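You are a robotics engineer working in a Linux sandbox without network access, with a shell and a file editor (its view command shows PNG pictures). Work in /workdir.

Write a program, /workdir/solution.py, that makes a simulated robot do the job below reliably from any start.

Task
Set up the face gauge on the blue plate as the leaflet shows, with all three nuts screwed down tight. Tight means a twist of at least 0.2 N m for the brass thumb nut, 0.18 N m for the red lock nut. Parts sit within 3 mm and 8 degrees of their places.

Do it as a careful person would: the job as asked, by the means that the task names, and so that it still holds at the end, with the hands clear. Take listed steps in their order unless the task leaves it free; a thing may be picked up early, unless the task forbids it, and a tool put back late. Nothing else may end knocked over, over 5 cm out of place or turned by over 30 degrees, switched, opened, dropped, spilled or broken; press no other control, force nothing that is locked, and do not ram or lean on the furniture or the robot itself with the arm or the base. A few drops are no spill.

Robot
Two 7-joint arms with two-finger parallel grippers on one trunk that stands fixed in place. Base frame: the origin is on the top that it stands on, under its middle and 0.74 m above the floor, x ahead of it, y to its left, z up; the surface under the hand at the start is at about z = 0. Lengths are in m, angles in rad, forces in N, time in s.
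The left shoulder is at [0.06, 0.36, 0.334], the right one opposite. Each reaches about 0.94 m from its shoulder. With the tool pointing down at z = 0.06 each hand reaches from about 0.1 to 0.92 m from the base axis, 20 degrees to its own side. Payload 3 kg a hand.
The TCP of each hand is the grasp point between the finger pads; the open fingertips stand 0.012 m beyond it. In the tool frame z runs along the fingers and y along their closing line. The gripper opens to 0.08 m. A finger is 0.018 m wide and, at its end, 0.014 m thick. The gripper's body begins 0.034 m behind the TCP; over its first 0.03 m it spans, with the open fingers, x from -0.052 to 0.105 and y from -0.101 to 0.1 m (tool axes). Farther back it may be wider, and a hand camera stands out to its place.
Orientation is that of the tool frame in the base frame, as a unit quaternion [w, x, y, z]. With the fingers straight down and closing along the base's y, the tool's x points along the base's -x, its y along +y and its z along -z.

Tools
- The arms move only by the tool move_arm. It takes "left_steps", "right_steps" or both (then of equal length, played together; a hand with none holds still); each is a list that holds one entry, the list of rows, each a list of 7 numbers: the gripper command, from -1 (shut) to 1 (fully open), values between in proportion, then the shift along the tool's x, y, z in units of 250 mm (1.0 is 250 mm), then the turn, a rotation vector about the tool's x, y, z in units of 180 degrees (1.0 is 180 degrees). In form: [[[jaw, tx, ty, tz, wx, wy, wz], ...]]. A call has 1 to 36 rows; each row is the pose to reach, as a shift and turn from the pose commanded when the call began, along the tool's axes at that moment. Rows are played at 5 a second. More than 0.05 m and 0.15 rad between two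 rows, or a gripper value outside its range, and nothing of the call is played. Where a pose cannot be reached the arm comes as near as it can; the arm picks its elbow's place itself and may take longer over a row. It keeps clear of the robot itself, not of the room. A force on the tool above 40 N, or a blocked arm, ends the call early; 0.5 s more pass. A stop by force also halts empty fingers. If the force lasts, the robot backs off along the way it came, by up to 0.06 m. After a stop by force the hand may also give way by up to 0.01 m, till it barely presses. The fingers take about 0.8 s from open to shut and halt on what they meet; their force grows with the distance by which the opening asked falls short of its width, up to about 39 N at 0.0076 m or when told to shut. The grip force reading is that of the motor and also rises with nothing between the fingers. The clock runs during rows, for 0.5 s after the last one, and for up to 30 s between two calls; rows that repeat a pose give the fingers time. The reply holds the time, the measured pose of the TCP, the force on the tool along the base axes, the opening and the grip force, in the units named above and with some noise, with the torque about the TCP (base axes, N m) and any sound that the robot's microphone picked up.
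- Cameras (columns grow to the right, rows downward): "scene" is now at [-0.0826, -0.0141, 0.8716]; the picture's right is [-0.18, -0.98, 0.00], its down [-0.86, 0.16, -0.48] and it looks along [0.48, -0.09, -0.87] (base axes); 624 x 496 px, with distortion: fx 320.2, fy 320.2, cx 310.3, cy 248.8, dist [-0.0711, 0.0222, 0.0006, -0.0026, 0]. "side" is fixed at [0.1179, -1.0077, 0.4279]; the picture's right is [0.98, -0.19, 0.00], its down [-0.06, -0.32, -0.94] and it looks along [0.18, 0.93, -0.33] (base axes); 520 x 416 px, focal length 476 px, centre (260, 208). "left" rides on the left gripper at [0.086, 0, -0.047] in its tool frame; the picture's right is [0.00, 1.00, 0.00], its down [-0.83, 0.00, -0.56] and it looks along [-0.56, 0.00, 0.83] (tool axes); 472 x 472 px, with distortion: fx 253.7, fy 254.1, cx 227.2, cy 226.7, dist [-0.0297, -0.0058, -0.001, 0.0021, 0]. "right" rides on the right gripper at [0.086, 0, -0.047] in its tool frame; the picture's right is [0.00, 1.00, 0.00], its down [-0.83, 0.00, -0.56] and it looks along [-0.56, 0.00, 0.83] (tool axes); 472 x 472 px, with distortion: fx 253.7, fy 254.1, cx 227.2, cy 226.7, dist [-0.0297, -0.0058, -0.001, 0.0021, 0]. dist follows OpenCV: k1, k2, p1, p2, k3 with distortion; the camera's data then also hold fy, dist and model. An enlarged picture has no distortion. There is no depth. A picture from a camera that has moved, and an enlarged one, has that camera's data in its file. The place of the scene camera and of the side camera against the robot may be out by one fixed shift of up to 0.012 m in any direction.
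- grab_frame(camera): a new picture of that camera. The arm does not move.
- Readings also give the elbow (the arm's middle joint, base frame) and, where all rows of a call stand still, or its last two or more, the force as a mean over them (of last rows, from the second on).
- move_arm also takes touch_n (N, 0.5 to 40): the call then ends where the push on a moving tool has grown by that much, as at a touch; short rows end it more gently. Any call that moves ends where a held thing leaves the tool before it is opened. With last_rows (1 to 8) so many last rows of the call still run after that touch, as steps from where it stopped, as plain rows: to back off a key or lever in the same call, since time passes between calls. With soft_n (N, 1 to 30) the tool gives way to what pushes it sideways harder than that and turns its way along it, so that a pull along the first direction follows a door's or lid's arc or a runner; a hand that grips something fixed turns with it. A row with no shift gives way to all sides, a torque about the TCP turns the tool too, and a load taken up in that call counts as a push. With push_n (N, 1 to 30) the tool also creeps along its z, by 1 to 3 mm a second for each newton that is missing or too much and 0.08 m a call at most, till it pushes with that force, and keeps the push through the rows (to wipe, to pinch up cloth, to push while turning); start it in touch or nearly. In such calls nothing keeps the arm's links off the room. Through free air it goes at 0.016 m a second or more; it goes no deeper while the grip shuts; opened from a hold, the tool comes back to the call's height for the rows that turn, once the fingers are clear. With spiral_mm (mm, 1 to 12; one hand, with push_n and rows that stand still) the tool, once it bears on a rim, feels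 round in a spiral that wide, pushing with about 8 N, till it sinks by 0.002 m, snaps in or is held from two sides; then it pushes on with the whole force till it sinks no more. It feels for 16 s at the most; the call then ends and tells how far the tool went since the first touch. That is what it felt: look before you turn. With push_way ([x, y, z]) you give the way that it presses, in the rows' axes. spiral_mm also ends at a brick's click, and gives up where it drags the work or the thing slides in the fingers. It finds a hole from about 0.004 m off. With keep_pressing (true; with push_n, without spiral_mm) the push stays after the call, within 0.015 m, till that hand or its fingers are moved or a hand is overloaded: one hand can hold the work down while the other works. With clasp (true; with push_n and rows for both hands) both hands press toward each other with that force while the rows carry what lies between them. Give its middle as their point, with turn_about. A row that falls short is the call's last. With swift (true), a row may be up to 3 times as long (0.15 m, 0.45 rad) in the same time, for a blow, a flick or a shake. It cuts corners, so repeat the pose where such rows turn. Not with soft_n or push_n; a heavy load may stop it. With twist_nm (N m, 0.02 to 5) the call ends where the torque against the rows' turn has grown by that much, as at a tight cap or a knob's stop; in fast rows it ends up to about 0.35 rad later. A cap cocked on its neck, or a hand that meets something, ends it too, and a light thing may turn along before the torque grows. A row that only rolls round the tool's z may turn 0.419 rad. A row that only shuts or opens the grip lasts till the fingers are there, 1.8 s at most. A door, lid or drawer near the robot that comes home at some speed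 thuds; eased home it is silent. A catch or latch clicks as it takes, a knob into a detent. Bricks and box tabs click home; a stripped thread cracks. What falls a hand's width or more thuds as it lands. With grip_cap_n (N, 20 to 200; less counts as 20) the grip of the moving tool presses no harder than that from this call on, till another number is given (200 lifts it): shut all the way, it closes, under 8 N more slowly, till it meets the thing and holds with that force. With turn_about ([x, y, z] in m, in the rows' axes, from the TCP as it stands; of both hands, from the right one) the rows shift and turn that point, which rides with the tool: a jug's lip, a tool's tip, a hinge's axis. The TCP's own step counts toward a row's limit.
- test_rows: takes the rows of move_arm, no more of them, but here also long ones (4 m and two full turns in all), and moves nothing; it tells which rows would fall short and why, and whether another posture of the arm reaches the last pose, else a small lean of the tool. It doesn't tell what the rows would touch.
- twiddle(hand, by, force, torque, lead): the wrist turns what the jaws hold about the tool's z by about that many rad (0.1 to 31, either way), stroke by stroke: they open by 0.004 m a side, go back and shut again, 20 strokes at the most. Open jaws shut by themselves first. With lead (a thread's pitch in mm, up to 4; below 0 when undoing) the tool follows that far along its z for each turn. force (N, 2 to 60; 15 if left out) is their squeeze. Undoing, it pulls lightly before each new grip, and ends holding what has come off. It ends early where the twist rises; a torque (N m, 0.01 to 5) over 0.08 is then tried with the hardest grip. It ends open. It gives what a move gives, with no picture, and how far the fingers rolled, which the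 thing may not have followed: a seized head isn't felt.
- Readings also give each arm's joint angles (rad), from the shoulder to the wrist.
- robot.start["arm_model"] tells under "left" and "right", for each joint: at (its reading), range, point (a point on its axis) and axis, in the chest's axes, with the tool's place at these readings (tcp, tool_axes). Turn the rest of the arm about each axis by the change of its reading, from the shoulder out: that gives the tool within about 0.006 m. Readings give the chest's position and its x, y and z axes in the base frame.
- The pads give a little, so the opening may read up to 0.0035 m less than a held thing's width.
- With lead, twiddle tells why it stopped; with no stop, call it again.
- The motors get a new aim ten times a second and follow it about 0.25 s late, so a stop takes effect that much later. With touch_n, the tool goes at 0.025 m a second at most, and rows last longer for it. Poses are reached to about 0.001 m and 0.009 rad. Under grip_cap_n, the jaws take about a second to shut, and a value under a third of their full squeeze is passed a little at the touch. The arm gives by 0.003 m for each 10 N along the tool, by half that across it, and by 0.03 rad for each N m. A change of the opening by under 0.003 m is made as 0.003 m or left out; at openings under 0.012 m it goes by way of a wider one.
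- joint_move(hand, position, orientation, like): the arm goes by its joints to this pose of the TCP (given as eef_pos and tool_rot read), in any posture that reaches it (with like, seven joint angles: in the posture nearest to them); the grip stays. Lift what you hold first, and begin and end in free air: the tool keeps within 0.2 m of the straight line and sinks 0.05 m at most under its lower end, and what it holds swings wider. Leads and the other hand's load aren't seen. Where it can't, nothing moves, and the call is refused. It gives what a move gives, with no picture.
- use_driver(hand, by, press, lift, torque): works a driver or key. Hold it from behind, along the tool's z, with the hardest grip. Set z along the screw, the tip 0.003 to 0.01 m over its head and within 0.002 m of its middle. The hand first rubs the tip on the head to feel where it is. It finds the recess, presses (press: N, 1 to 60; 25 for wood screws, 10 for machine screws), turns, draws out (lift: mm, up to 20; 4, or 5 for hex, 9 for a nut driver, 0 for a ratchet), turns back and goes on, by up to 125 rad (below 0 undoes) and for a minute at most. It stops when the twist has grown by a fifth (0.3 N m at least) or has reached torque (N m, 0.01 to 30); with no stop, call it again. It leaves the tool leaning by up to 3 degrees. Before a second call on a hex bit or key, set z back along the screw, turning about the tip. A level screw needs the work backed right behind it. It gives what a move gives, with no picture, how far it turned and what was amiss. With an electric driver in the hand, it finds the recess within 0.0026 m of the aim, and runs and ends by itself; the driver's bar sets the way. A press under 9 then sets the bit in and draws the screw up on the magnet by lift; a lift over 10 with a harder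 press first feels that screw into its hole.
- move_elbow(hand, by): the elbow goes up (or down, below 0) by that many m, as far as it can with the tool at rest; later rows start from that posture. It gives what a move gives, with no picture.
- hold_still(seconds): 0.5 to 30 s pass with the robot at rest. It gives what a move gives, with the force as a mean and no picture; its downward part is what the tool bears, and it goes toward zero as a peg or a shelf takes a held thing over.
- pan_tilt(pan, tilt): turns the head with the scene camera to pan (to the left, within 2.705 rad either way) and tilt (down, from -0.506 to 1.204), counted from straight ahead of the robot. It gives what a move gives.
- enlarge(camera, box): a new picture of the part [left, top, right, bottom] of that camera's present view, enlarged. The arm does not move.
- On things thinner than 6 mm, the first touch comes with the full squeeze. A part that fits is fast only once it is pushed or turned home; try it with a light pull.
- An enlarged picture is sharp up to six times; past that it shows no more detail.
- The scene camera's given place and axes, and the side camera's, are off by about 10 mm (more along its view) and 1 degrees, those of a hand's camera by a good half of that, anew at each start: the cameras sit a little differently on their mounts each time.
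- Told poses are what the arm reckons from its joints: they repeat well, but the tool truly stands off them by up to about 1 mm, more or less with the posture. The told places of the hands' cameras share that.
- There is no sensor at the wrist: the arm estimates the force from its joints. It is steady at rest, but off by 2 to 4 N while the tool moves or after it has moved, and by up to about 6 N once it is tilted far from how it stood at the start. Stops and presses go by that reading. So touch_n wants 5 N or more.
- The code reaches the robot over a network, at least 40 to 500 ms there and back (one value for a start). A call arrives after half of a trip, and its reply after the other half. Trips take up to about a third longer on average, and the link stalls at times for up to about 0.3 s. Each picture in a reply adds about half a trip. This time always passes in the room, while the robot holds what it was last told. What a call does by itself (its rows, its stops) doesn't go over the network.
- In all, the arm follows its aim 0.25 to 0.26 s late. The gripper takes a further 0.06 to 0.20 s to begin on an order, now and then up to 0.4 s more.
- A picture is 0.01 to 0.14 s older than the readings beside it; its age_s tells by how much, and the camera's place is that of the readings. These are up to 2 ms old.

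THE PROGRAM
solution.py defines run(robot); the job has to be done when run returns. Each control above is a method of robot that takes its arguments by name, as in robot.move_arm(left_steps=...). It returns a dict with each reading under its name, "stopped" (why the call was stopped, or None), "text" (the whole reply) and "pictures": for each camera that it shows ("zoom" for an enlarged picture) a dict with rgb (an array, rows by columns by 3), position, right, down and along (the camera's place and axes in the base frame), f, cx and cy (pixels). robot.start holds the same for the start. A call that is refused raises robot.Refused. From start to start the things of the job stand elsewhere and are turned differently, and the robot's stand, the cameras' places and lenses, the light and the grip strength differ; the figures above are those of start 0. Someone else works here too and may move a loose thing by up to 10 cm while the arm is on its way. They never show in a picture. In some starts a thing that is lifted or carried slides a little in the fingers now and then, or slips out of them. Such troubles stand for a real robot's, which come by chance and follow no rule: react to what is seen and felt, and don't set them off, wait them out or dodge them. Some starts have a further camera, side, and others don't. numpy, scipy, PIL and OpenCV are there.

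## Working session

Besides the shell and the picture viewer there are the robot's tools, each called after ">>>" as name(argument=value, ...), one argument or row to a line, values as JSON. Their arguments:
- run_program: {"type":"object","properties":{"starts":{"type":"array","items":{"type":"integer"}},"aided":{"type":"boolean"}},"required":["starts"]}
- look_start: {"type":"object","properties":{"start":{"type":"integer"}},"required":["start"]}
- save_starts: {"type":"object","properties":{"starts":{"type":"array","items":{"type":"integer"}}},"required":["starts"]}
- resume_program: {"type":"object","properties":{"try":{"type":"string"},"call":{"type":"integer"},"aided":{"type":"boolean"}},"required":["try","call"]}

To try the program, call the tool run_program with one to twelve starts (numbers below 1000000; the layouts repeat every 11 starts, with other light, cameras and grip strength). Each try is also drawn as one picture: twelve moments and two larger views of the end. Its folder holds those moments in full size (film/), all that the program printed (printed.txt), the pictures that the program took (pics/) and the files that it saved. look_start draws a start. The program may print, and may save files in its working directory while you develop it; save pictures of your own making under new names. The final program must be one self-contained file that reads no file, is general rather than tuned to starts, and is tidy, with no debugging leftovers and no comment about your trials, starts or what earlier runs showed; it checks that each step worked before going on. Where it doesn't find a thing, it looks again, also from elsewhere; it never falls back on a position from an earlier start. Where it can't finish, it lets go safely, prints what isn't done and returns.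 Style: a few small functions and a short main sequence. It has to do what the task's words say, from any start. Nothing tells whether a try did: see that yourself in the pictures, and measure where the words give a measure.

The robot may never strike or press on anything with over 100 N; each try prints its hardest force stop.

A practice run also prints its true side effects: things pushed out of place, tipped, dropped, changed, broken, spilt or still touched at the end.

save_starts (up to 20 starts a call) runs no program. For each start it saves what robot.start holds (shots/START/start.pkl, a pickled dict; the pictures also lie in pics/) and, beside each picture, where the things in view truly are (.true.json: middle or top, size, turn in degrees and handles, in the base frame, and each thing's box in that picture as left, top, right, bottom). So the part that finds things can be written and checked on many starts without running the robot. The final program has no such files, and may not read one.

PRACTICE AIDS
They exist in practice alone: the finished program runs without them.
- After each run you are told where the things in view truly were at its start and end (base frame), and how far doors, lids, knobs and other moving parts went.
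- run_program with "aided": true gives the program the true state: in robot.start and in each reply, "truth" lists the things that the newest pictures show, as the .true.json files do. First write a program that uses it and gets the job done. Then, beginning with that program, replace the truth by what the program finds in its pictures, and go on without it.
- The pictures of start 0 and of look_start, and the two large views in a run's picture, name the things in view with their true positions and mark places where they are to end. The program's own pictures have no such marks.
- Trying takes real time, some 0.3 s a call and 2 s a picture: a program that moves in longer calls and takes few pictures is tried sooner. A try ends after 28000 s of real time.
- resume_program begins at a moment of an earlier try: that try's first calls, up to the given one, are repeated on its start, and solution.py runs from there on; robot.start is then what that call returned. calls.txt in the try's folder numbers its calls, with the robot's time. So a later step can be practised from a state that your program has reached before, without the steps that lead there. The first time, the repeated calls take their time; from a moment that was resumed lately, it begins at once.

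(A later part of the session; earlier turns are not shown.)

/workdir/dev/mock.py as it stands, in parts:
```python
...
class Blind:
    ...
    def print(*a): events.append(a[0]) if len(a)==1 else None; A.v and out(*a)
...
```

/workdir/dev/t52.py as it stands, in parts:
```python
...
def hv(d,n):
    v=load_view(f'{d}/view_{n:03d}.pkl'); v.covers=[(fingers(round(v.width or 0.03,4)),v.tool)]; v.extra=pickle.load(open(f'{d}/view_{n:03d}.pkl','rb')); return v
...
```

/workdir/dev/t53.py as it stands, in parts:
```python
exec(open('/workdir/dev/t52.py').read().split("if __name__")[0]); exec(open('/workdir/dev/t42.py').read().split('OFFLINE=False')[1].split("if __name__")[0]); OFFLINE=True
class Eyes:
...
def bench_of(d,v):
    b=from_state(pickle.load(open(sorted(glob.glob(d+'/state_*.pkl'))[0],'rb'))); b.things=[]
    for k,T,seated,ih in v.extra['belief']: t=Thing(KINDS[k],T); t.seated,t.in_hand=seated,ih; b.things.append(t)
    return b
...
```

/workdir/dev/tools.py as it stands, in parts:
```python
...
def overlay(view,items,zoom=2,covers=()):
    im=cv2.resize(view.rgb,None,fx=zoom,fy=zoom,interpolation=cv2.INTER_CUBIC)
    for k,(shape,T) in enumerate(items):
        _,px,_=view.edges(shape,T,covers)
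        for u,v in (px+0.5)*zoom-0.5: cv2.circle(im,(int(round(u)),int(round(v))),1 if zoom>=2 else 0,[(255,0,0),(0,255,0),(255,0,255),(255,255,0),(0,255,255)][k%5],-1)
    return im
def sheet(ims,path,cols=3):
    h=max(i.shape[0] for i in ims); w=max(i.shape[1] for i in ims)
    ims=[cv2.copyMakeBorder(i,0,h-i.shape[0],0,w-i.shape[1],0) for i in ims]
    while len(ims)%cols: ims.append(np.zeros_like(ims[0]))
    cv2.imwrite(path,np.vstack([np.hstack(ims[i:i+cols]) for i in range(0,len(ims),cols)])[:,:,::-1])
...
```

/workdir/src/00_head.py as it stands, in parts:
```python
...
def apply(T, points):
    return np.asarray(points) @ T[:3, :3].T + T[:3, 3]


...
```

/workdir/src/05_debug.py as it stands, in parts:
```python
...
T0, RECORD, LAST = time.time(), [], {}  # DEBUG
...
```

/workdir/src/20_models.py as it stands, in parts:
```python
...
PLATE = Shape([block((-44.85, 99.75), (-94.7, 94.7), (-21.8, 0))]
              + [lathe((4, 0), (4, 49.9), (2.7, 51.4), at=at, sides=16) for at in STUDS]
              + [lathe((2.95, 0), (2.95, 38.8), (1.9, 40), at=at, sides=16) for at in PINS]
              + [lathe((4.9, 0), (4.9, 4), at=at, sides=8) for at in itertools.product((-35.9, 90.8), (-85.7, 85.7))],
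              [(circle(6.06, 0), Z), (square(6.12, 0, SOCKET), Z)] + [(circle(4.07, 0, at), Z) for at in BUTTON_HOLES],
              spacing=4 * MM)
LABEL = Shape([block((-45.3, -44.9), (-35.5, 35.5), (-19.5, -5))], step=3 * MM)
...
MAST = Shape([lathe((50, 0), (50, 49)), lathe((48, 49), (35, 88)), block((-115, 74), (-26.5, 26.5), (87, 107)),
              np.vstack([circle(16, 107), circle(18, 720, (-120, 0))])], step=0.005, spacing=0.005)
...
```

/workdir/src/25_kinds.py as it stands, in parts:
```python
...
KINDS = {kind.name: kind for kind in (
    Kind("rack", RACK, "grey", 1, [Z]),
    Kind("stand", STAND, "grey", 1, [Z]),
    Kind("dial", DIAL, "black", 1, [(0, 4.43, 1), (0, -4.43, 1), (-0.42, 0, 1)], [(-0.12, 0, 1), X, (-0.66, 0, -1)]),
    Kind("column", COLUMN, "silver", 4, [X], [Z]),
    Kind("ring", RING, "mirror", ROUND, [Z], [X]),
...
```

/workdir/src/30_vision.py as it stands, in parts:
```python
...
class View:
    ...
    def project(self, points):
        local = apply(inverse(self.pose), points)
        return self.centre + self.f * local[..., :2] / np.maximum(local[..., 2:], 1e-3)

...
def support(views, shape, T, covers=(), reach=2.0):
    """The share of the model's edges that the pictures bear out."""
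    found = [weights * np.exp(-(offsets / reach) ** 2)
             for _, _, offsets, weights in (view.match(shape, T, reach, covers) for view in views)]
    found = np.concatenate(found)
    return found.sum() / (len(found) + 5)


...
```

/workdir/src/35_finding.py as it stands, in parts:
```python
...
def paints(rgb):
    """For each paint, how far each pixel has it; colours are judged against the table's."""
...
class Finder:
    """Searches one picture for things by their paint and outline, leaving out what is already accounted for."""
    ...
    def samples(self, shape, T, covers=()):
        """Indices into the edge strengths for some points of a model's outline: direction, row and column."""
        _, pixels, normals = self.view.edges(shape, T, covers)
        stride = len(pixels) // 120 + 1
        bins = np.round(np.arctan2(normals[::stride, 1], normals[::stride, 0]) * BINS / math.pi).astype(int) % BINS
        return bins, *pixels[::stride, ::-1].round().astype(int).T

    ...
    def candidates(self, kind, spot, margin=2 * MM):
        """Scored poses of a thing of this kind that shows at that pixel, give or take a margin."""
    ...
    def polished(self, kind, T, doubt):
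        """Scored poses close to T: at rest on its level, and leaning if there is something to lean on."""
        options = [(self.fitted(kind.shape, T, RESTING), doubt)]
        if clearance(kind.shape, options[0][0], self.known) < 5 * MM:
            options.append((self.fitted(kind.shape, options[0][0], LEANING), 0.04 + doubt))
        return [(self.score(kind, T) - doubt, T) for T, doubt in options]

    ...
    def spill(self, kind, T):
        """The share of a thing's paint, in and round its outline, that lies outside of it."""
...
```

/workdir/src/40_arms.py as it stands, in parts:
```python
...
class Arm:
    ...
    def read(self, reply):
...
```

```bash
cd /workdir && cat dev/t52.py dev/show.py; cat src/35_finding.py
```

```text
exec(open('/workdir/dev/tools.py').read()); load_src(); OFFLINE=False
def hv(d,n):
    v=load_view(f'{d}/view_{n:03d}.pkl'); v.covers=[(fingers(round(v.width or 0.03,4)),v.tool)]; v.extra=pickle.load(open(f'{d}/view_{n:03d}.pkl','rb')); return v
if __name__=='__main__':
  ims=[]
  for s,n in ((230,29),(228,32),(230,32),(225,29),(223,21),(228,29)):
    d=f'runs/019_start{s}'; v=hv(d,n); B={k:T for k,T,*_ in v.extra['belief']}; dial=B['dial']
    if len(ims)<3:
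        T=fit([v],COLUMN,B['column'],np.array([.3*MM,.3*MM,.1*MM,.01,.01,.02]),(10,7,5,4,3,2,2),[(DIAL,dial)]); ims.append(overlay(v,[(COLUMN,T)],1,[(DIAL,dial)])); print(s,n,(apply(T,[0,0,.084])-apply(B['column'],[0,0,.084]))*1000,[(t['name'],t['centre'],t['tilt'],t['yaw']) for t in v.extra['truth'] if t['name'][:4] in('dial','squa')])
    else:
        v=v.reduced(4500/v.scale(dial[:3,3])); cov=[(COLUMN,B['column'])]
        T=fit([v],DIAL,dial,np.array([.2*MM,.2*MM,2*MM,.02,.02,.02]),(8,6,5,4,3,2,2),cov); print(s,n,support([v],DIAL,T,cov),change(dial,T)/[MM,MM,MM,DEG,DEG,DEG]); ims.append(overlay(v,[(DIAL,T)],1,cov))
  sheet(ims,'/tmp/s.png')
# python dev/show.py RUN START N [N...] -> /tmp/s.png
exec(open('/workdir/dev/tools.py').read()); load_src()
run,start=int(sys.argv[1]),int(sys.argv[2]); d=glob.glob(f'/workdir/runs/{run:03d}_start{start}')[0]
ims=[]
for n in sys.argv[3:]:
    v=load_view(f'{d}/view_{int(n):03d}.pkl'); im=v.rgb.copy()
    if len(sys.argv)>4 and im.shape[1]>700: im=cv2.resize(im,None,fx=472/im.shape[0],fy=472/im.shape[0],interpolation=cv2.INTER_AREA)
    cv2.putText(im,n,(5,20),0,0.7,(255,255,0),2); ims.append(im)
sheet(ims,'/tmp/s.png',min(3,len(ims)))


# ---------------------------------------------------------------- finding things

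BENCH = np.array([(-0.09, -0.45, 0), (0.2, -0.58, 0), (0.66, -0.58, 0), (0.66, 0.58, 0), (0.2, 0.58, 0), (-0.09, 0.45, 0)])
RESTING = np.array([0.02, 0.02, 0.0001, 0.001, 0.001, 0.3])
LEANING = np.array([0.02, 0.02, 0.003, 0.2, 0.2, 0.3])
BINS, BORDER = 8, 100


def ramp(value, zero, one):
    return np.clip((value - zero) / (one - zero), 0, 1)


def paints(rgb):
    """For each paint, how far each pixel has it; colours are judged against the table's."""
    red, green, blue = np.moveaxis(np.log(cv2.GaussianBlur(rgb.astype(np.float32), (0, 0), 1.0) + 8), -1, 0)
    warmth, light = red - blue, (red + green + blue) / 3
    table = (warmth > 0.08) & (warmth < 0.7) & (light > 3.7)
    if table.mean() < 0.02:
        table[:] = True
    warmth, light = warmth - np.median(warmth[table]), light - np.median(light[table])
    table = (table & (np.abs(warmth) < 0.1)).astype(np.float32)
    light = light - cv2.blur(light * table, (121, 121)) / (cv2.blur(table, (121, 121)) + 0.1)
    cool = ramp(warmth, -0.07, -0.16)
    plain = cool * ramp(warmth, -0.8, -0.6)
    return {"blue": ramp(warmth, -0.7, -0.9), "red": ramp(red - green, 0.6, 0.9), "cool": cool,
            "brass": ramp(warmth, 0.3, 0.5) * ramp(red - green, 0.7, 0.5),
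            "silver": np.maximum(plain * ramp(light, -0.55, -0.25), ramp(light, 0.08, 0.22) * ramp(warmth, 0.2, 0.05)),
            "grey": plain * ramp(light, -0.2, -0.4), "black": ramp(light, -0.6, -1.1) * ramp(warmth, 0.05, -0.1) * ramp(warmth, -1, -0.7)}


def on_bench(point):
    return cv2.pointPolygonTest(BENCH[:, :2].astype(np.float32), point[:2].tolist(), False) >= 0


def fill(mask, pixels, value):
    cv2.fillConvexPoly(mask, cv2.convexHull(np.clip(pixels, -1e4, 1e4).round().astype(np.int32)), value)


class Finder:
    """Searches one picture for things by their paint and outline, leaving out what is already accounted for."""

    def __init__(self, view, known=(), balls=()):
        scale = view.scale(view.on_level(view.size / 2, 0.02))
        self.sharp, self.view = view.reduced(4500 / scale), view.reduced(1400 / scale)
        view = self.view
        self.paints, self.known = paints(view.rgb), []
        # In a coarse picture, the usual way of lying is given the benefit of the doubt.
        self.doubt = 0.05 if scale < 3000 else 0.01
        self.open = np.zeros(view.rgb.shape[:2], np.uint8)
        ahead = (BENCH - view.pose[:3, 3]) @ view.pose[:3, 2] > 0.02
        fill(self.open, view.project(BENCH) if ahead.all() else box_corners([np.array([(0, 0), view.size])])[0], 1)
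        self.open[:3] = self.open[-3:] = self.open[:, :3] = self.open[:, -3:] = 0
        for centre, radius in balls:
            if (centre - view.pose[:3, 3]) @ view.pose[:3, 2] > radius:
                cv2.circle(self.open, view.project(centre).round().astype(int), int(1.2 * radius * view.scale(centre)), 0, -1)
        self.padded = np.zeros((BINS, *np.add(self.open.shape, 2 * BORDER)), np.float32)
        self.strength = self.padded[:, BORDER:-BORDER, BORDER:-BORDER]
        gx, gy = view.slopes
        for i, a in enumerate(np.arange(BINS) * math.pi / BINS):
            c, s = math.cos(a), math.sin(a)
            across, aside = (np.sqrt(np.square(slope).sum(-1)) for slope in (gx * c + gy * s, gy * c - gx * s))
            self.strength[i] = cv2.dilate(saturate(np.maximum(across - aside, 0)), np.ones((3, 3))) * self.open
        self.paints["mirror"] = np.square(self.strength.max(0))
        for shape, T in known:
            self.account_for(shape, T)

    def account_for(self, shape, T):
        """Takes a thing out of the search, but for its plain faces, before which other things may show."""
        taken = np.zeros_like(self.open)
        for i, corners in enumerate(apply(T, solid) for solid in shape.solids):
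            if ((corners - self.view.pose[:3, 3]) @ self.view.pose[:3, 2]).min() > 0.01 and (i or shape is not PLATE):
                fill(taken, self.view.project(corners), 1)
                if shape is RACK:
                    fill(taken, self.view.project(corners[corners[:, 2] > 0.01]), 0)
        self.open &= 1 - cv2.dilate(taken, np.ones((25, 25) if shape is FOOT else (5, 5)))
        taken *= shape not in (RACK, STAND)
        for pixel in self.view.edges(shape, T, self.known)[1].round().astype(int):
            cv2.circle(taken, pixel, 3, 1, -1)
        self.strength[:, taken > 0] *= 0.2
        self.known.append((shape, T))

    def spots(self, kind):
        """The pixels at which a kind's paint stands out, the clearest first."""
        size = 1300 * {"dial": 0.007, "rack": 0.045, "ring": 0.014}.get(kind.name, 0.3 * kind.shape.radius)
        paint = self.paints[kind.paint] * self.open
        thickness = cv2.GaussianBlur(paint, (0, 0), size) - cv2.blur(paint, (int(7 * size),) * 2)
        while thickness.max() > 0.05:
            spot = np.array(cv2.minMaxLoc(thickness)[3])
            cv2.circle(thickness, spot, int(2.5 * size), 0, -1)
            yield spot

    def samples(self, shape, T, covers=()):
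        """Indices into the edge strengths for some points of a model's outline: direction, row and column."""
        _, pixels, normals = self.view.edges(shape, T, covers)
        stride = len(pixels) // 120 + 1
        bins = np.round(np.arctan2(normals[::stride, 1], normals[::stride, 0]) * BINS / math.pi).astype(int) % BINS
        return bins, *pixels[::stride, ::-1].round().astype(int).T

    def slide(self, shape, T, spot, margin):
        """Score and pose of the best match as a model slides to all the places where it covers a pixel, give or take a margin."""
        middle = apply(T, shape.middle)
        T = shift(*self.view.on_level(spot, middle[2]) - middle) @ T
        bins, v, u = self.samples(shape, T)
        if len(bins) < 8:
            return 0.0, T
        grow, step = round(margin * self.view.scale(T[:3, 3])), 1 + int(shape.radius > 0.02)
        low, high = (np.clip(spot - edge([u, v], 1) + way * grow, -BORDER, BORDER) for edge, way in ((np.max, -1), (np.min, 1)))
        windows = sliding_window_view(self.padded, np.maximum(high - low, 0)[::-1] + 1, (1, 2))[..., ::step, ::step]
        scores = windows[bins, v + BORDER + low[1], u + BORDER + low[0]].sum(0) / (len(bins) + 12)
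        _, score, _, offset = cv2.minMaxLoc(scores)
        return score, shift(*np.subtract(*self.view.on_level([spot + low + step * np.array(offset), spot], middle[2]))) @ T

    def levels(self, spot):
        """The heights that a thing seen at this pixel may rest on."""
        point = self.view.on_level(spot, PLATE_TOP)
        raised = any(shape in (PLATE, RACK) and shape.blocks(apply(inverse(T), [point - MM * Z]), Z)[0] for shape, T in self.known)
        return (0.0, PLATE_TOP) if raised else (0.0,)

    def candidates(self, kind, spot, margin=2 * MM):
        """Scored poses of a thing of this kind that shows at that pixel, give or take a margin."""
        rough = [(score, (level, rank), T) for level, (rank, up) in itertools.product(self.levels(spot), enumerate(kind.ups))
                 for score, T in (self.slide(kind.shape, kind.lying(up, yaw, level), spot, margin) for yaw in kind.yaws(up))]
        rough.sort(key=lambda entry: -entry[0])
        firsts = {side: i for i, (_, side, _) in reversed(list(enumerate(rough)))}
        return [option for i in {*firsts.values(), 1, 2} if i < len(rough) and rough[i][0] > max(0.3, 0.7 * rough[0][0])
                for option in self.polished(kind, rough[i][2], self.doubt * sum(np.sign(rough[i][1]))) if self.has_room(kind, option[1])]

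    def polished(self, kind, T, doubt):
        """Scored poses close to T: at rest on its level, and leaning if there is something to lean on."""
        options = [(self.fitted(kind.shape, T, RESTING), doubt)]
        if clearance(kind.shape, options[0][0], self.known) < 5 * MM:
            options.append((self.fitted(kind.shape, options[0][0], LEANING), 0.04 + doubt))
        return [(self.score(kind, T) - doubt, T) for T, doubt in options]

    def has_room(self, kind, T):
        return clearance(kind.shape, T, self.known) > -4 * MM

    def fitted(self, shape, T, slack):
        T = fit([self.view], shape, T, slack, (5, 4, 3, 3, 2, 2), self.known)
        return fit([self.sharp], shape, T, slack, (4, 3, 2, 2), self.known) if self.sharp.f > self.view.f else T

    def score(self, kind, T):
        """How well a thing at T agrees with edges not yet accounted for, with the very edges, and with the paint."""
        fresh = self.strength[self.samples(kind.shape, T, self.known)]
        return (fresh.sum() / (len(fresh) + 12) + support([self.sharp], kind.shape, T, self.known, 1.5)) / 2 - 0.3 * self.spill(kind, T)

    def spill(self, kind, T):
        """The share of a thing's paint, in and round its outline, that lies outside of it."""
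        outlines = [self.view.project(apply(T, corners)) for corners in kind.shape.solids]
        low = np.clip(np.vstack(outlines).min(0).astype(int) - 10, 0, self.view.size - 1)
        high = np.clip(np.vstack(outlines).max(0).astype(int) + 10, low + 1, self.view.size)
        window = np.s_[low[1]:high[1], low[0]:high[0]]
        paint, mask = self.paints[kind.paint][window], np.zeros(self.open[window].shape, np.uint8)
        for outline in outlines:
            fill(mask, outline - low, 1)
        inner, outer = (cv2.dilate(mask, np.ones((size, size))) for size in (3, 15))
        return 1 - (paint * inner).sum() / ((paint * (inner | outer & self.open[window])).sum() + 1)

    def best(self, kind, T):
        """Score and pose of the best match close to T."""
        return max(self.polished(kind, T, 0), key=lambda option: option[0])

    def options(self, kind, count):
        """Scored poses of things of a kind, from spot after spot till so many good ones have turned up."""
        options, good = [], []
        for spot in itertools.islice(self.spots(kind), 4 if kind.paint == "grey" else 16 + 4 * count):
            for score, T in self.candidates(kind, spot):
                middle = apply(T, kind.shape.middle)
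                options += [(score, kind, T)] * on_bench(middle)
                if score > 0.65 and all(np.linalg.norm(middle - other) > kind.shape.radius for other in good):
                    good.append(middle)
            if len(good) >= count:
                break
        return options

    def find(self, wanted, least):
        """Things as (kind, pose), up to the wanted number of each kind; where kinds compete for a spot, the best match has it."""
        options = [option for kind, count in wanted.items() for option in self.options(kind, count) if option[0] > least]
        found = []
        for score, kind, T in sorted(options, key=lambda option: -option[0]):
            if sum(kind is other for other, _ in found) < wanted[kind] and self.has_room(kind, T) and self.score(kind, T) > least:
                found.append((kind, T))
                self.account_for(kind.shape, T)
                log("found", kind.name, score, apply(T, kind.shape.middle), "up", T[2, :3].round(2))  # DEBUG
        return found


def find_plate(view):
    """The plate's pose from its blue top and its holes, or None."""
    count, labels, stats, _ = cv2.connectedComponentsWithStats((paints(view.rgb)["blue"] > 0.5).astype(np.uint8))
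    if count < 2:
        return None
    points = view.on_level(np.argwhere(labels == 1 + stats[1:, cv2.CC_STAT_AREA].argmax())[::7, ::-1], PLATE_TOP)
    middle, _, yaw = cv2.minAreaRect(points[:, :2].astype(np.float32))
    guesses = [shift(*middle, PLATE_TOP) @ turn((yaw + 90 * i) * DEG * Z) @ shift(x=-PLATE.middle[0]) for i in range(4)]
    score, T = max((sight_plate(view, guess) for guess in guesses), key=lambda entry: entry[0])
    log("plate", score, T[:3, 3])  # DEBUG
    return T if score > 0.4 else None


def find_leaflet(view):
    """The leaflet's pose: where its pale face best stands out from the table."""
    pale = cv2.blur(paints(view.rgb)["cool"], (9, 9))
    edge = np.linspace(-0.2, 0.2, 21)
    inner = np.array([(0.005, y, 0.01) for y in edge] + [(0.5 * z, y, z) for y in (-0.2, 0.2) for z in (0.02, 0.04, 0.06, 0.08)])
    outer = np.array([(-0.012, y, 0) for y in edge] + [(0.5 * z, y, z) for y in (-0.225, 0.225) for z in (0.02, 0.04, 0.06, 0.08)])
    places = np.array(list(itertools.product(np.arange(0.35, 0.66, 0.006), np.arange(-0.4, 0.4, 0.01), [0])))
    best = []
    for yaw in np.arange(-30, 31, 1.5) * DEG:
        pixels = view.project(places[:, None] + apply(turn(yaw * Z), np.vstack([inner, outer]))).astype(np.float32)
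        seen = cv2.remap(pale, pixels[..., 0], pixels[..., 1], cv2.INTER_NEAREST)
        scores = seen[:, :len(inner)].mean(1) - seen[:, len(inner):].mean(1)
        best.append((scores.max(), shift(*places[scores.argmax()]) @ turn(yaw * Z)))
    score, T = max(best, key=lambda entry: entry[0])
    log("leaflet", score, T[:3, 3], heading(T) / DEG)  # DEBUG
    return fit([view], LEAFLET, T, RESTING) if score > 0.3 else None
```

```bash
cd /workdir && export OMP_NUM_THREADS=1; python dev/show.py 23 223 18 19 26 44 45 46; cat dev/tools.py
```

```text
OFFLINE=True
import pickle, glob, json, sys, time
def load_src(*names):
    code=''.join(open(f).read() for f in sorted(glob.glob('/workdir/src/*.py')) if not names or any(n in f for n in names))
    exec(compile(code,'src','exec'),globals())
def overlay(view,items,zoom=2,covers=()):
    im=cv2.resize(view.rgb,None,fx=zoom,fy=zoom,interpolation=cv2.INTER_CUBIC)
    for k,(shape,T) in enumerate(items):
        _,px,_=view.edges(shape,T,covers)
        for u,v in (px+0.5)*zoom-0.5: cv2.circle(im,(int(round(u)),int(round(v))),1 if zoom>=2 else 0,[(255,0,0),(0,255,0),(255,0,255),(255,255,0),(0,255,255)][k%5],-1)
    return im
def sheet(ims,path,cols=3):
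    h=max(i.shape[0] for i in ims); w=max(i.shape[1] for i in ims)
    ims=[cv2.copyMakeBorder(i,0,h-i.shape[0],0,w-i.shape[1],0) for i in ims]
    while len(ims)%cols: ims.append(np.zeros_like(ims[0]))
    cv2.imwrite(path,np.vstack([np.hstack(ims[i:i+cols]) for i in range(0,len(ims),cols)])[:,:,::-1])
def measure(make,p0,views,Ts,free,reaches=(4,3,2,2,1.5),shared=False,slack=None,eps=0.05,covers=()):
    """Fit model parameters (dict) together with one pose per view (or one shared pose)."""
    p=dict(p0); Ts=list(Ts); nT=1 if shared else len(views)
    for reach in reaches:
        sh=make(p); ds=[]
        for k in free:
            q=dict(p); q[k]+=eps; ds.append(make(q))
        n=len(free)+6*nT; H=np.zeros((n,n)); g=np.zeros(n); res=[]
        H[range(len(free)),range(len(free))]+=1.0
        for j in range(nT): H[len(free)+6*j+np.arange(6),len(free)+6*j+np.arange(6)]+=1/np.square(FREE if slack is None else slack)
        for i,v in enumerate(views):
            j=0 if shared else i; T=Ts[j]
            P,N,o,w=v.match(sh,T,reach,covers)
            if not len(P): continue
            J=v.sensitivity(P,N,T[:3,3]); A=np.zeros((len(P),n)); A[:,len(free)+6*j:len(free)+6*j+6]=J
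            L=apply(inverse(T),P); idx=cKDTree(sh.points).query(L)[1]; tg=sh.tangents[idx]
            for k,d in enumerate(ds):
                ii=cKDTree(np.c_[d.points,0.01*np.abs(d.tangents)]).query(np.c_[L,0.01*np.abs(tg)])[1]
                dv=d.points[ii]-L; t2=d.tangents[ii]; dv-=t2*(dv*t2).sum(1,keepdims=True)
                A[:,k]=np.clip((J[:,:3]*(dv@T[:3,:3].T)).sum(1)/eps,-20,20)
            w=w/(1+(o/(0.5*reach))**2); H+=A.T@(A*w[:,None]); g+=A.T@(o*w); res.append(np.sqrt((w*o*o).sum()/w.sum()))
        x=np.linalg.solve(H,g)
        for k,name in enumerate(free): p[name]=float(p[name]+x[k])
        for j in range(nT): Ts[j]=nudge(Ts[j],x[len(free)+6*j:len(free)+6*j+6])
    print({k:round(p[k],2) for k in free},'rms',np.round(res,2))
    return p,Ts
def load_view(path):
    d=pickle.load(open(path,'rb')); v=View.__new__(View)
    v.camera=d['camera']; v.rgb=cv2.imdecode(d['png'],1); v.f=d['f']; v.centre=d['centre']; v.told=d['told']; v.pose=d['pose']; v.tool=d['tool']
    v.size=np.array(v.rgb.shape[1::-1]); v.covers=[]; v.balls=[]; v.number=int(path[-7:-4]); v.width=d.get('width')
    return v
def load_views(run):
    d=glob.glob(f'/workdir/runs/{run:03d}_*')[0]
    return {v.number:v for v in map(load_view,sorted(glob.glob(d+'/view_*.pkl')))}
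def load_views(run,start=None):
    d=glob.glob(f'/workdir/runs/{run:03d}_start{"*" if start is None else start}')[0]
    return {v.number:v for v in map(load_view,sorted(glob.glob(d+'/view_*.pkl')))}
```

View /tmp/s.png

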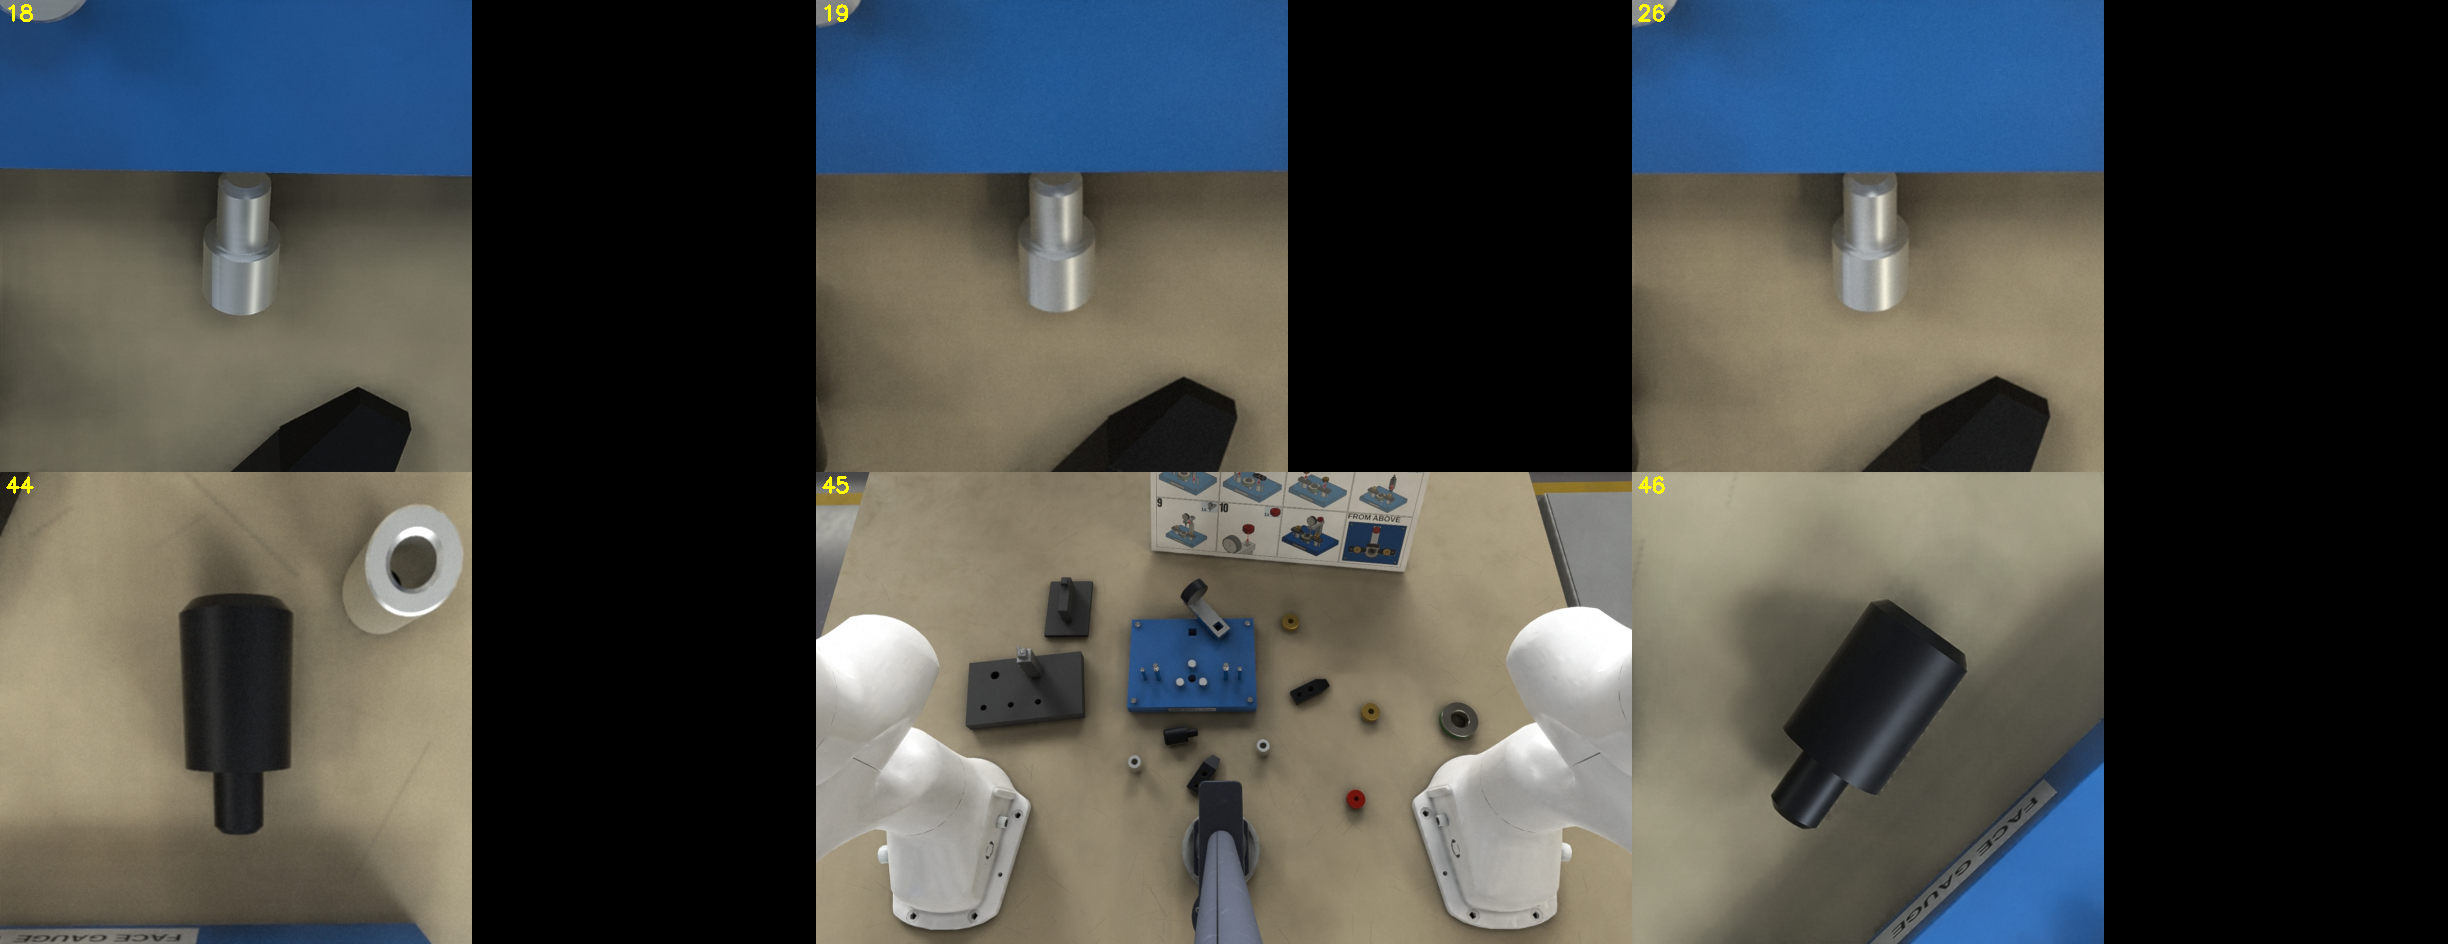

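```bash
cd /workdir && export OMP_NUM_THREADS=1; cat src/30_vision.py; cat > dev/t62.py <<'EOF'
# python dev/t62.py RUNDIR KIND N...: replay of inspect on recorded views
exec(open('/workdir/dev/t52.py').read().split("if __name__")[0])
def known(d,v,skip=None):
    s=pickle.load(open(sorted(glob.glob(d+'/state_*.pkl'),key=lambda p:int(p.split('_')[-1][:-4]))[0],'rb'))
    return [(MAST,np.eye(4)),(PLATE,s['plate']),(LABEL,s['plate'])]+[(KINDS[k].shape,T) for i,(k,T,seated,held) in enumerate(v.extra['belief']) if i!=skip and held is None]
def nearest(v,name):
    return min((i for i,b in enumerate(v.extra['belief']) if b[0]==name and b[3] is None),key=lambda i:np.linalg.norm(v.project(apply(v.extra['belief'][i][1],KINDS[name].shape.middle))-v.size/2))
if __name__=='__main__':
  d,name=sys.argv[1],sys.argv[2].replace('_',' '); kind=KINDS[name]; ims=[]
  for n in map(int,sys.argv[3:]):
    v=hv(d,n); i=nearest(v,name); T0=v.extra['belief'][i][1]; f=Finder(v,known(d,v,i))
    options=f.polished(kind,T0,0)+f.candidates(kind,f.view.project(apply(T0,kind.shape.middle)).astype(int),0.012)
    print(n,[(t['centre'],t['tilt']) for t in v.extra['truth'] or [] if name.split()[0] in t['name']])
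    for s,T in options:
        fresh=f.strength[f.samples(kind.shape,T,f.known)]
        print('  ',round(s,2),apply(T,kind.shape.middle).round(4),T[2,:3].round(2),'fresh',round(fresh.sum()/(len(fresh)+12),2),len(fresh),'support',round(support([f.sharp],kind.shape,T,f.known,1.5),2),'spill',round(f.spill(kind,T),2))
    ims+=[overlay(v,[(kind.shape,T) for s,T in sorted(options,key=lambda o:-o[0])[:2]],1,f.known),cv2.resize((np.dstack([f.paints[kind.paint],f.strength.max(0),f.open*0.3])*255).astype(np.uint8),(472,472))]
  sheet(ims,'/tmp/s.png',4 if len(ims)>2 else 2)
EOF
python dev/t62.py runs/023_start223 button 18 19 13 8
```

```text
# ---------------------------------------------------------------- pictures and edge matching

class View:
    """One undistorted picture with the pose of its camera."""

    def __init__(self, camera, picture, mount):
        self.camera, self.rgb = camera, np.asarray(picture["rgb"])
        self.f, self.centre = picture["f"], np.array([picture["cx"], picture["cy"]])
        axes = Rotation.from_matrix(np.c_[picture["right"], picture["down"], picture["along"]]).as_matrix()
        self.told = pose(picture["position"], axes)
        self.pose = self.told @ mount
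        self.size = np.array(self.rgb.shape[1::-1])
        self.covers, self.balls = [], []

    def slopes(self):
        """Gradients of the three colours over their local level: across the columns, then down the rows."""
        sharp, level = (cv2.GaussianBlur(self.rgb.astype(np.float32), (0, 0), blur) for blur in (0.9, 6))
        return [cv2.Sobel(sharp, -1, *order, scale=1 / 8) / (level + 25) for order in ((1, 0), (0, 1))]

    def reduced(self, factor):
        """The same picture with fewer pixels."""
        small = copy.copy(self)
        if factor < 0.9:
            vars(small).pop("slopes", None)
            small.rgb = cv2.resize(self.rgb, None, fx=factor, fy=factor, interpolation=cv2.INTER_AREA)
            small.f, small.centre = self.f * factor, (self.centre + 0.5) * factor - 0.5
            small.size = np.array(small.rgb.shape[1::-1])
        return small

    def within(self, frame):
        """The same picture, with its poses given in that frame."""
        local = copy.copy(self)
        local.pose, local.covers = inverse(frame) @ self.pose, [(shape, inverse(frame) @ T) for shape, T in self.covers]
        return local

    def project(self, points):
        local = apply(inverse(self.pose), points)
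        return self.centre + self.f * local[..., :2] / np.maximum(local[..., 2:], 1e-3)

    def rays(self, pixels):
        flat = (np.asarray(pixels, float) - self.centre) / self.f
        return unit(np.concatenate([flat, np.ones_like(flat[..., :1])], -1) @ self.pose[:3, :3].T)

    def on_level(self, pixels, z):
        rays = self.rays(pixels)
        return self.pose[:3, 3] + rays * (z - self.pose[2, 3]) / rays[..., 2:]

    def scale(self, point):
        """Pixels per metre at a point."""
        return self.f / max(1e-3, (point - self.pose[:3, 3]) @ self.pose[:3, 2])

    def inside(self, pixels, border=2):
        return ((pixels > border) & (pixels < self.size - 1 - border)).all(-1)

    def edges(self, shape, T, covers=()):
        """The model's edges that show: points in space, pixels and unit normals in the picture."""
        index = shape.outline(apply(inverse(T), self.pose[:3, 3]))
        points = apply(T, shape.points[index])
        pixels = self.project(points)
        run = self.project(points + 0.1 * MM * shape.tangents[index] @ T[:3, :3].T) - pixels
        keep = self.inside(pixels) & (np.linalg.norm(run, axis=1) > 0.02 * MM * self.scale(T[:3, 3]))
        keep[keep] = unhidden(points[keep], self.pose[:3, 3], [*self.covers, *covers])
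        return points[keep], pixels[keep], unit(run[keep] @ [[0, 1], [-1, 0]])

    def contrast(self, pixels, normals):
        """Strength of an edge with these normals at these pixels (rows: normals, columns: samples)."""
        u, v = np.moveaxis(pixels.astype(np.float32), -1, 0)
        gx, gy = (cv2.remap(slope, u, v, cv2.INTER_LINEAR) for slope in self.slopes)
        nx, ny = normals[:, None, None, 0], normals[:, None, None, 1]
        across, aside = np.linalg.norm(gx * nx + gy * ny, axis=-1), np.linalg.norm(gy * nx - gx * ny, axis=-1)
        return np.maximum(across - aside, 0)

    def match(self, shape, T, reach, covers=()):
        """For each model edge point, the picture's edge within reach pixels of it.

        Gives the points, the picture normals, the offsets along them and the weights."""
        points, pixels, normals = self.edges(shape, T, covers)
        if len(points) < 4:
            return points[:0], normals[:0], np.zeros(0), np.zeros(0)
        steps = np.arange(-math.ceil(reach) - 1, math.ceil(reach) + 1.01, 0.5 if reach < 4 else 1.0)
        power = self.contrast(pixels[:, None] + steps[:, None] * normals[:, None], normals)
        before, here, after = power[:, :-2], power[:, 1:-1], power[:, 2:]
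        merit = saturate(here) * ((here >= before) & (here > after)) * np.exp(-(steps[1:-1] / reach) ** 2)
        row, best = np.arange(len(points)), merit.argmax(1)
        bend = (before - 2 * here + after)[row, best]
        offset = steps[1 + best] + (steps[1] - steps[0]) * np.clip((after - before)[row, best] / (-2 * bend + 1e-9), -0.5, 0.5)
        return points, normals, offset, saturate(here[row, best]) * (merit[row, best] > 0)

    def sensitivity(self, points, normals, origin):
        """Pixels moved along the normals for a nudge of the points about origin."""
        local = apply(inverse(self.pose), points)
        depth = local[:, 2:]
        push = np.c_[normals, -(normals * local[:, :2]).sum(1, keepdims=True) / depth] * self.f / depth
        push = push @ self.pose[:3, :3].T
        return np.c_[push, np.cross(points - origin, push)]


def unhidden(points, eye, covers):
    """Which points none of the (shape, pose) pairs hides from the eye."""
    clear, rays = np.ones(len(points), bool), unit(points - eye)
    for shape, T in covers:
        near = np.flatnonzero(np.linalg.norm(np.cross(apply(T, shape.middle) - eye, rays), axis=1) < shape.radius)
        if len(near):
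            back = inverse(T)
            clear[near] &= ~shape.blocks(apply(back, points[near]), apply(back, eye))
    return clear


def saturate(power):
    return power ** 2 / (power ** 2 + 0.025 ** 2)


FREE = np.array([0.02, 0.02, 0.02, 0.3, 0.3, 0.3])


def fit(views, shape, T, slack=FREE, reaches=(10, 7, 5, 4, 3, 2, 2), covers=()):
    """The pose near T at which the model's edges lie on those of the pictures.

    slack tells how far each of the six parts of a nudge may be expected to go."""
    start = T
    for reach in reaches:
        stiffness = np.diag(1 / np.square(slack))
        normal, pull = stiffness.copy(), stiffness @ change(T, start)
        for view in views:
            points, normals, offsets, weights = view.match(shape, T, reach, covers)
            rows = view.sensitivity(points, normals, T[:3, 3])
            weights = weights / (1 + (offsets / (0.5 * reach)) ** 2) / (2 * reach)
            normal += rows.T @ (rows * weights[:, None])
            pull += rows.T @ (offsets * weights)
        T = nudge(T, np.linalg.solve(normal, pull))
    return T


def support(views, shape, T, covers=(), reach=2.0):
    """The share of the model's edges that the pictures bear out."""
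    found = [weights * np.exp(-(offsets / reach) ** 2)
             for _, _, offsets, weights in (view.match(shape, T, reach, covers) for view in views)]
    found = np.concatenate(found)
    return found.sum() / (len(found) + 5)


UPRIGHT = np.array([0.02, 0.02, 0.0003, 0.002, 0.002, 0.3])
PLATE_MARKS = np.array([(x, y, 0) for x in (-0.04, 0.09) for y in (-0.08, 0.08)])


def sight_plate(view, guess):
    """The plate's pose as one picture has it, from a guess that may be out by centimetres."""
    tries = []
    for dx, dy in itertools.product((0, -0.008, 0.008), repeat=2):
        T = fit([view], PLATE, shift(dx, dy) @ guess, UPRIGHT + 0.005, (14, 12, 10, 7, 5))
        T = fit([view], PLATE, T, reaches=(5, 4, 3, 2, 2))
        tries.append((support([view], PLATE, T), T))
        if tries[-1][0] > 0.55:
            break
    return max(tries, key=lambda entry: entry[0])


def solve_mounts(sightings, plate):
    """The plate's pose and the cameras' mounts that best agree with (view, plate pose seen) pairs."""
    cameras = sorted({view.camera for view, _ in sightings})
    seen = [apply(inverse(view.pose) @ T, PLATE_MARKS) for view, T in sightings]

    def unpack(x):
        return nudge(plate, x[:6]), {name: nudge(np.eye(4), step) for name, step in zip(cameras, x[6:].reshape(-1, 6))}

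    def errors(x):
        T, mounts = unpack(x)
        misses = [apply(view.told @ mounts[view.camera], marks) - apply(T, PLATE_MARKS)
                  for (view, _), marks in zip(sightings, seen)]
        priors = x[6:].reshape(-1, 6) / [0.005, 0.005, 0.005, 0.01, 0.01, 0.01]
        return np.r_[np.ravel(misses) / (0.5 * MM), priors.ravel(), (T[2, 3] - PLATE_TOP) / (0.3 * MM), T[:2, 2] / 0.001]

    result = least_squares(errors, np.zeros(6 + 6 * len(cameras)), x_scale=0.01, loss="soft_l1")
    log("mounts", (result.x[6:].reshape(-1, 6) / [MM, MM, MM, DEG, DEG, DEG]).round(2), "rms", result.fun[:12 * len(seen)].std() * 0.5)  # DEBUG
    return unpack(result.x)
18 [([0.235, 0.057, 0.022], 0), ([0.175, 0.032, 0.006], 90), ([0.264, 0.04, 0.022], 0)]
   0.51 [0.174  0.0327 0.006 ] [1. 0. 0.] fresh 0.54 74 support 0.6 spill 0.2
   0.43 [0.1799 0.0326 0.012 ] [ 0. -0.  1.] fresh 0.63 62 support 0.35 spill 0.2
   0.37 [0.172  0.0329 0.006 ] [ 1.  0. -0.] fresh 0.59 80 support 0.32 spill 0.26
   0.24 [0.1733 0.0368 0.006 ] [ 1. -0. -0.] fresh 0.54 82 support 0.19 spill 0.37
   0.35 [0.177  0.0335 0.012 ] [ 0.  0. -1.] fresh 0.55 81 support 0.28 spill 0.19
19 [([0.235, 0.057, 0.022], 0), ([0.175, 0.032, 0.006], 90), ([0.264, 0.04, 0.022], 0)]
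   0.36 [0.1761 0.0325 0.006 ] [ 1. -0.  0.] fresh 0.48 63 support 0.38 spill 0.25
   0.41 [0.1805 0.0324 0.012 ] [0. 0. 1.] fresh 0.7 118 support 0.32 spill 0.31
   0.19 [0.1724 0.0373 0.006 ] [1. 0. 0.] fresh 0.49 80 support 0.2 spill 0.49
   0.27 [0.1678 0.0316 0.006 ] [ 1. -0.  0.] fresh 0.54 81 support 0.24 spill 0.36
   0.26 [0.1721 0.0325 0.012 ] [ 0.  0. -1.] fresh 0.57 82 support 0.19 spill 0.35
13 [([0.128, 0.251, 0.012], 0), ([0.175, 0.032, 0.006], 90), ([0.264, 0.04, 0.022], 0)]
   0.41 [0.1263 0.2535 0.012 ] [ 0. -0.  1.] fresh 0.64 70 support 0.55 spill 0.62
   0.41 [0.1263 0.2535 0.012 ] [-0. -0.  1.] fresh 0.63 70 support 0.55 spill 0.62
   0.14 [0.1278 0.2532 0.012 ] [ 0.  0. -1.] fresh 0.52 84 support 0.17 spill 0.63
   0.05 [0.1064 0.2738 0.006 ] [ 1. -0.  0.] fresh 0.4 64 support 0.15 spill 0.72
8 [([0.128, 0.251, 0.012], 0), ([0.175, 0.032, 0.006], 90), ([0.398, -0.041, 0.012], 0)]
   0.7 [ 0.3986 -0.0409  0.012 ] [-0.  0.  1.] fresh 0.7 62 support 0.7 spill 0.0
   0.24 [ 0.3989 -0.0435  0.012 ] [-0.  0. -1.] fresh 0.46 82 support 0.15 spill 0.17
   0.34 [ 0.4017 -0.041   0.006 ] [ 1.  0. -0.] fresh 0.45 84 support 0.25 spill 0.01
   0.29 [ 0.4088 -0.052   0.006 ] [1. 0. 0.] fresh 0.45 81 support 0.21 spill 0.08
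   0.69 [ 0.3986 -0.0409  0.012 ] [-0.  0.  1.] fresh 0.69 62 support 0.69 spill 0.0
```

View /tmp/s.png

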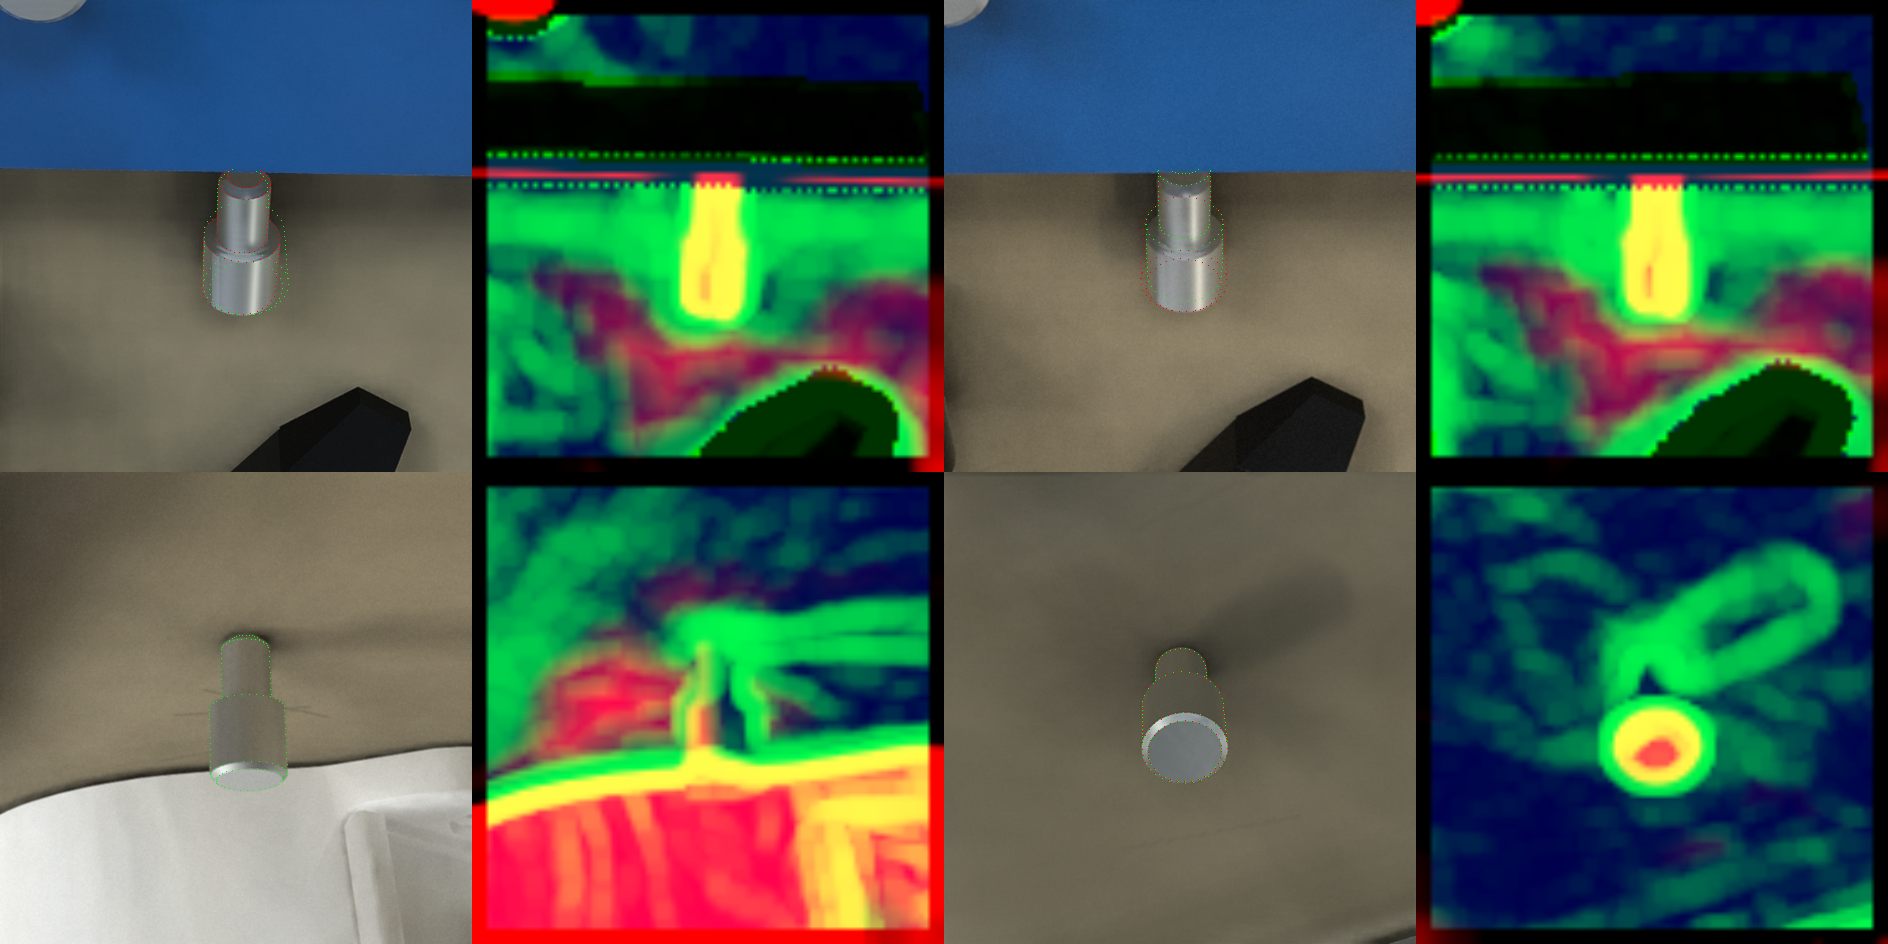

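```bash
cd /workdir && export OMP_NUM_THREADS=1; for d in runs/0*; do n=$(grep -c "] inspect" $d/log.txt 2>/dev/null); [ "${n:-0}" -gt 0 ] && echo -n "$(basename $d):$n "; done; echo; python - <<'EOF'
import pickle,glob
for d in ('runs/012*','runs/015*','runs/017*','runs/018*','runs/019*'):
    f=sorted(glob.glob(d+'/view_0[12]*.pkl'))
    if f: x=pickle.load(open(f[3],'rb')); print(f[3],list(x),x.get('truth') and x['truth'][0])
EOF
cat dev/t53.py | head -30; du -sh runs
```

```text
010_start10:2 013_start10:39 018_start198:24 018_start199:9 018_start201:2 018_start202:35 018_start203:4 018_start204:24 019_start223:3 019_start225:3 019_start228:5 019_start230:3 023_start223:14 023_start225:16 023_start226:20 023_start227:18 
runs/018_start198/view_013.pkl ['camera', 'png', 'f', 'centre', 'told', 'pose', 'tool', 'width'] None
runs/019_start223/view_013.pkl ['camera', 'png', 'f', 'centre', 'told', 'pose', 'tool', 'width', 'joints', 'truth', 'belief'] {'name': 'rest button', 'centre': [0.128, 0.251, 0.012], 'size': [0.012, 0.012, 0.024], 'yaw': -125.0, 'tilt': 0, 'foot_top_z': [0.0, 0.024]}
exec(open('/workdir/dev/t52.py').read().split("if __name__")[0]); exec(open('/workdir/dev/t42.py').read().split('OFFLINE=False')[1].split("if __name__")[0]); OFFLINE=True
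class Eyes:
    def __init__(s,vs,load=None): s.vs=vs; s.reply={'t':0}; s.load=load; s.tool=vs[0].tool
    def look(s,*a,**k): return s.vs.pop(0)
def bench_of(d,v):
    b=from_state(pickle.load(open(sorted(glob.glob(d+'/state_*.pkl'))[0],'rb'))); b.things=[]
    for k,T,seated,ih in v.extra['belief']: t=Thing(KINDS[k],T); t.seated,t.in_hand=seated,ih; b.things.append(t)
    return b
if __name__=='__main__':
  S=[s for st in leaflet_steps() for s in st]; ims=[]
  for s,n,i,seated in ((230,21,12,0),(230,24,12,1),(230,28,13,0),(230,31,13,1),(230,34,13,1),(228,24,12,0),(228,27,12,1),(228,31,13,0),(228,34,13,1),(225,24,12,0),(225,27,12,1),(223,16,12,0),(223,19,12,1),(223,22,12,1)):
    d=f'runs/019_start{s}'; vs=[hv(d,n+k) for k in range(3)]; b=bench_of(d,vs[0]); e=Eyes(list(vs),next((t for t in b.things if t.in_hand is not None),None)); print('--',s,n)
    if seated:
        th=next((t for t in b.things if t.kind is S[i].kind),None) or Thing(S[i].kind,seat_pose(b,S[i])); height_in_seat(b,e,th,S[i])
    else:
        P=sight_seat(b,e,S[i]); ims.append(overlay(vs[1],[(COLUMN_TIP,P@inverse(S[i].place))],1))
  sheet(ims,'/tmp/s.png')
1.5G	runs
```

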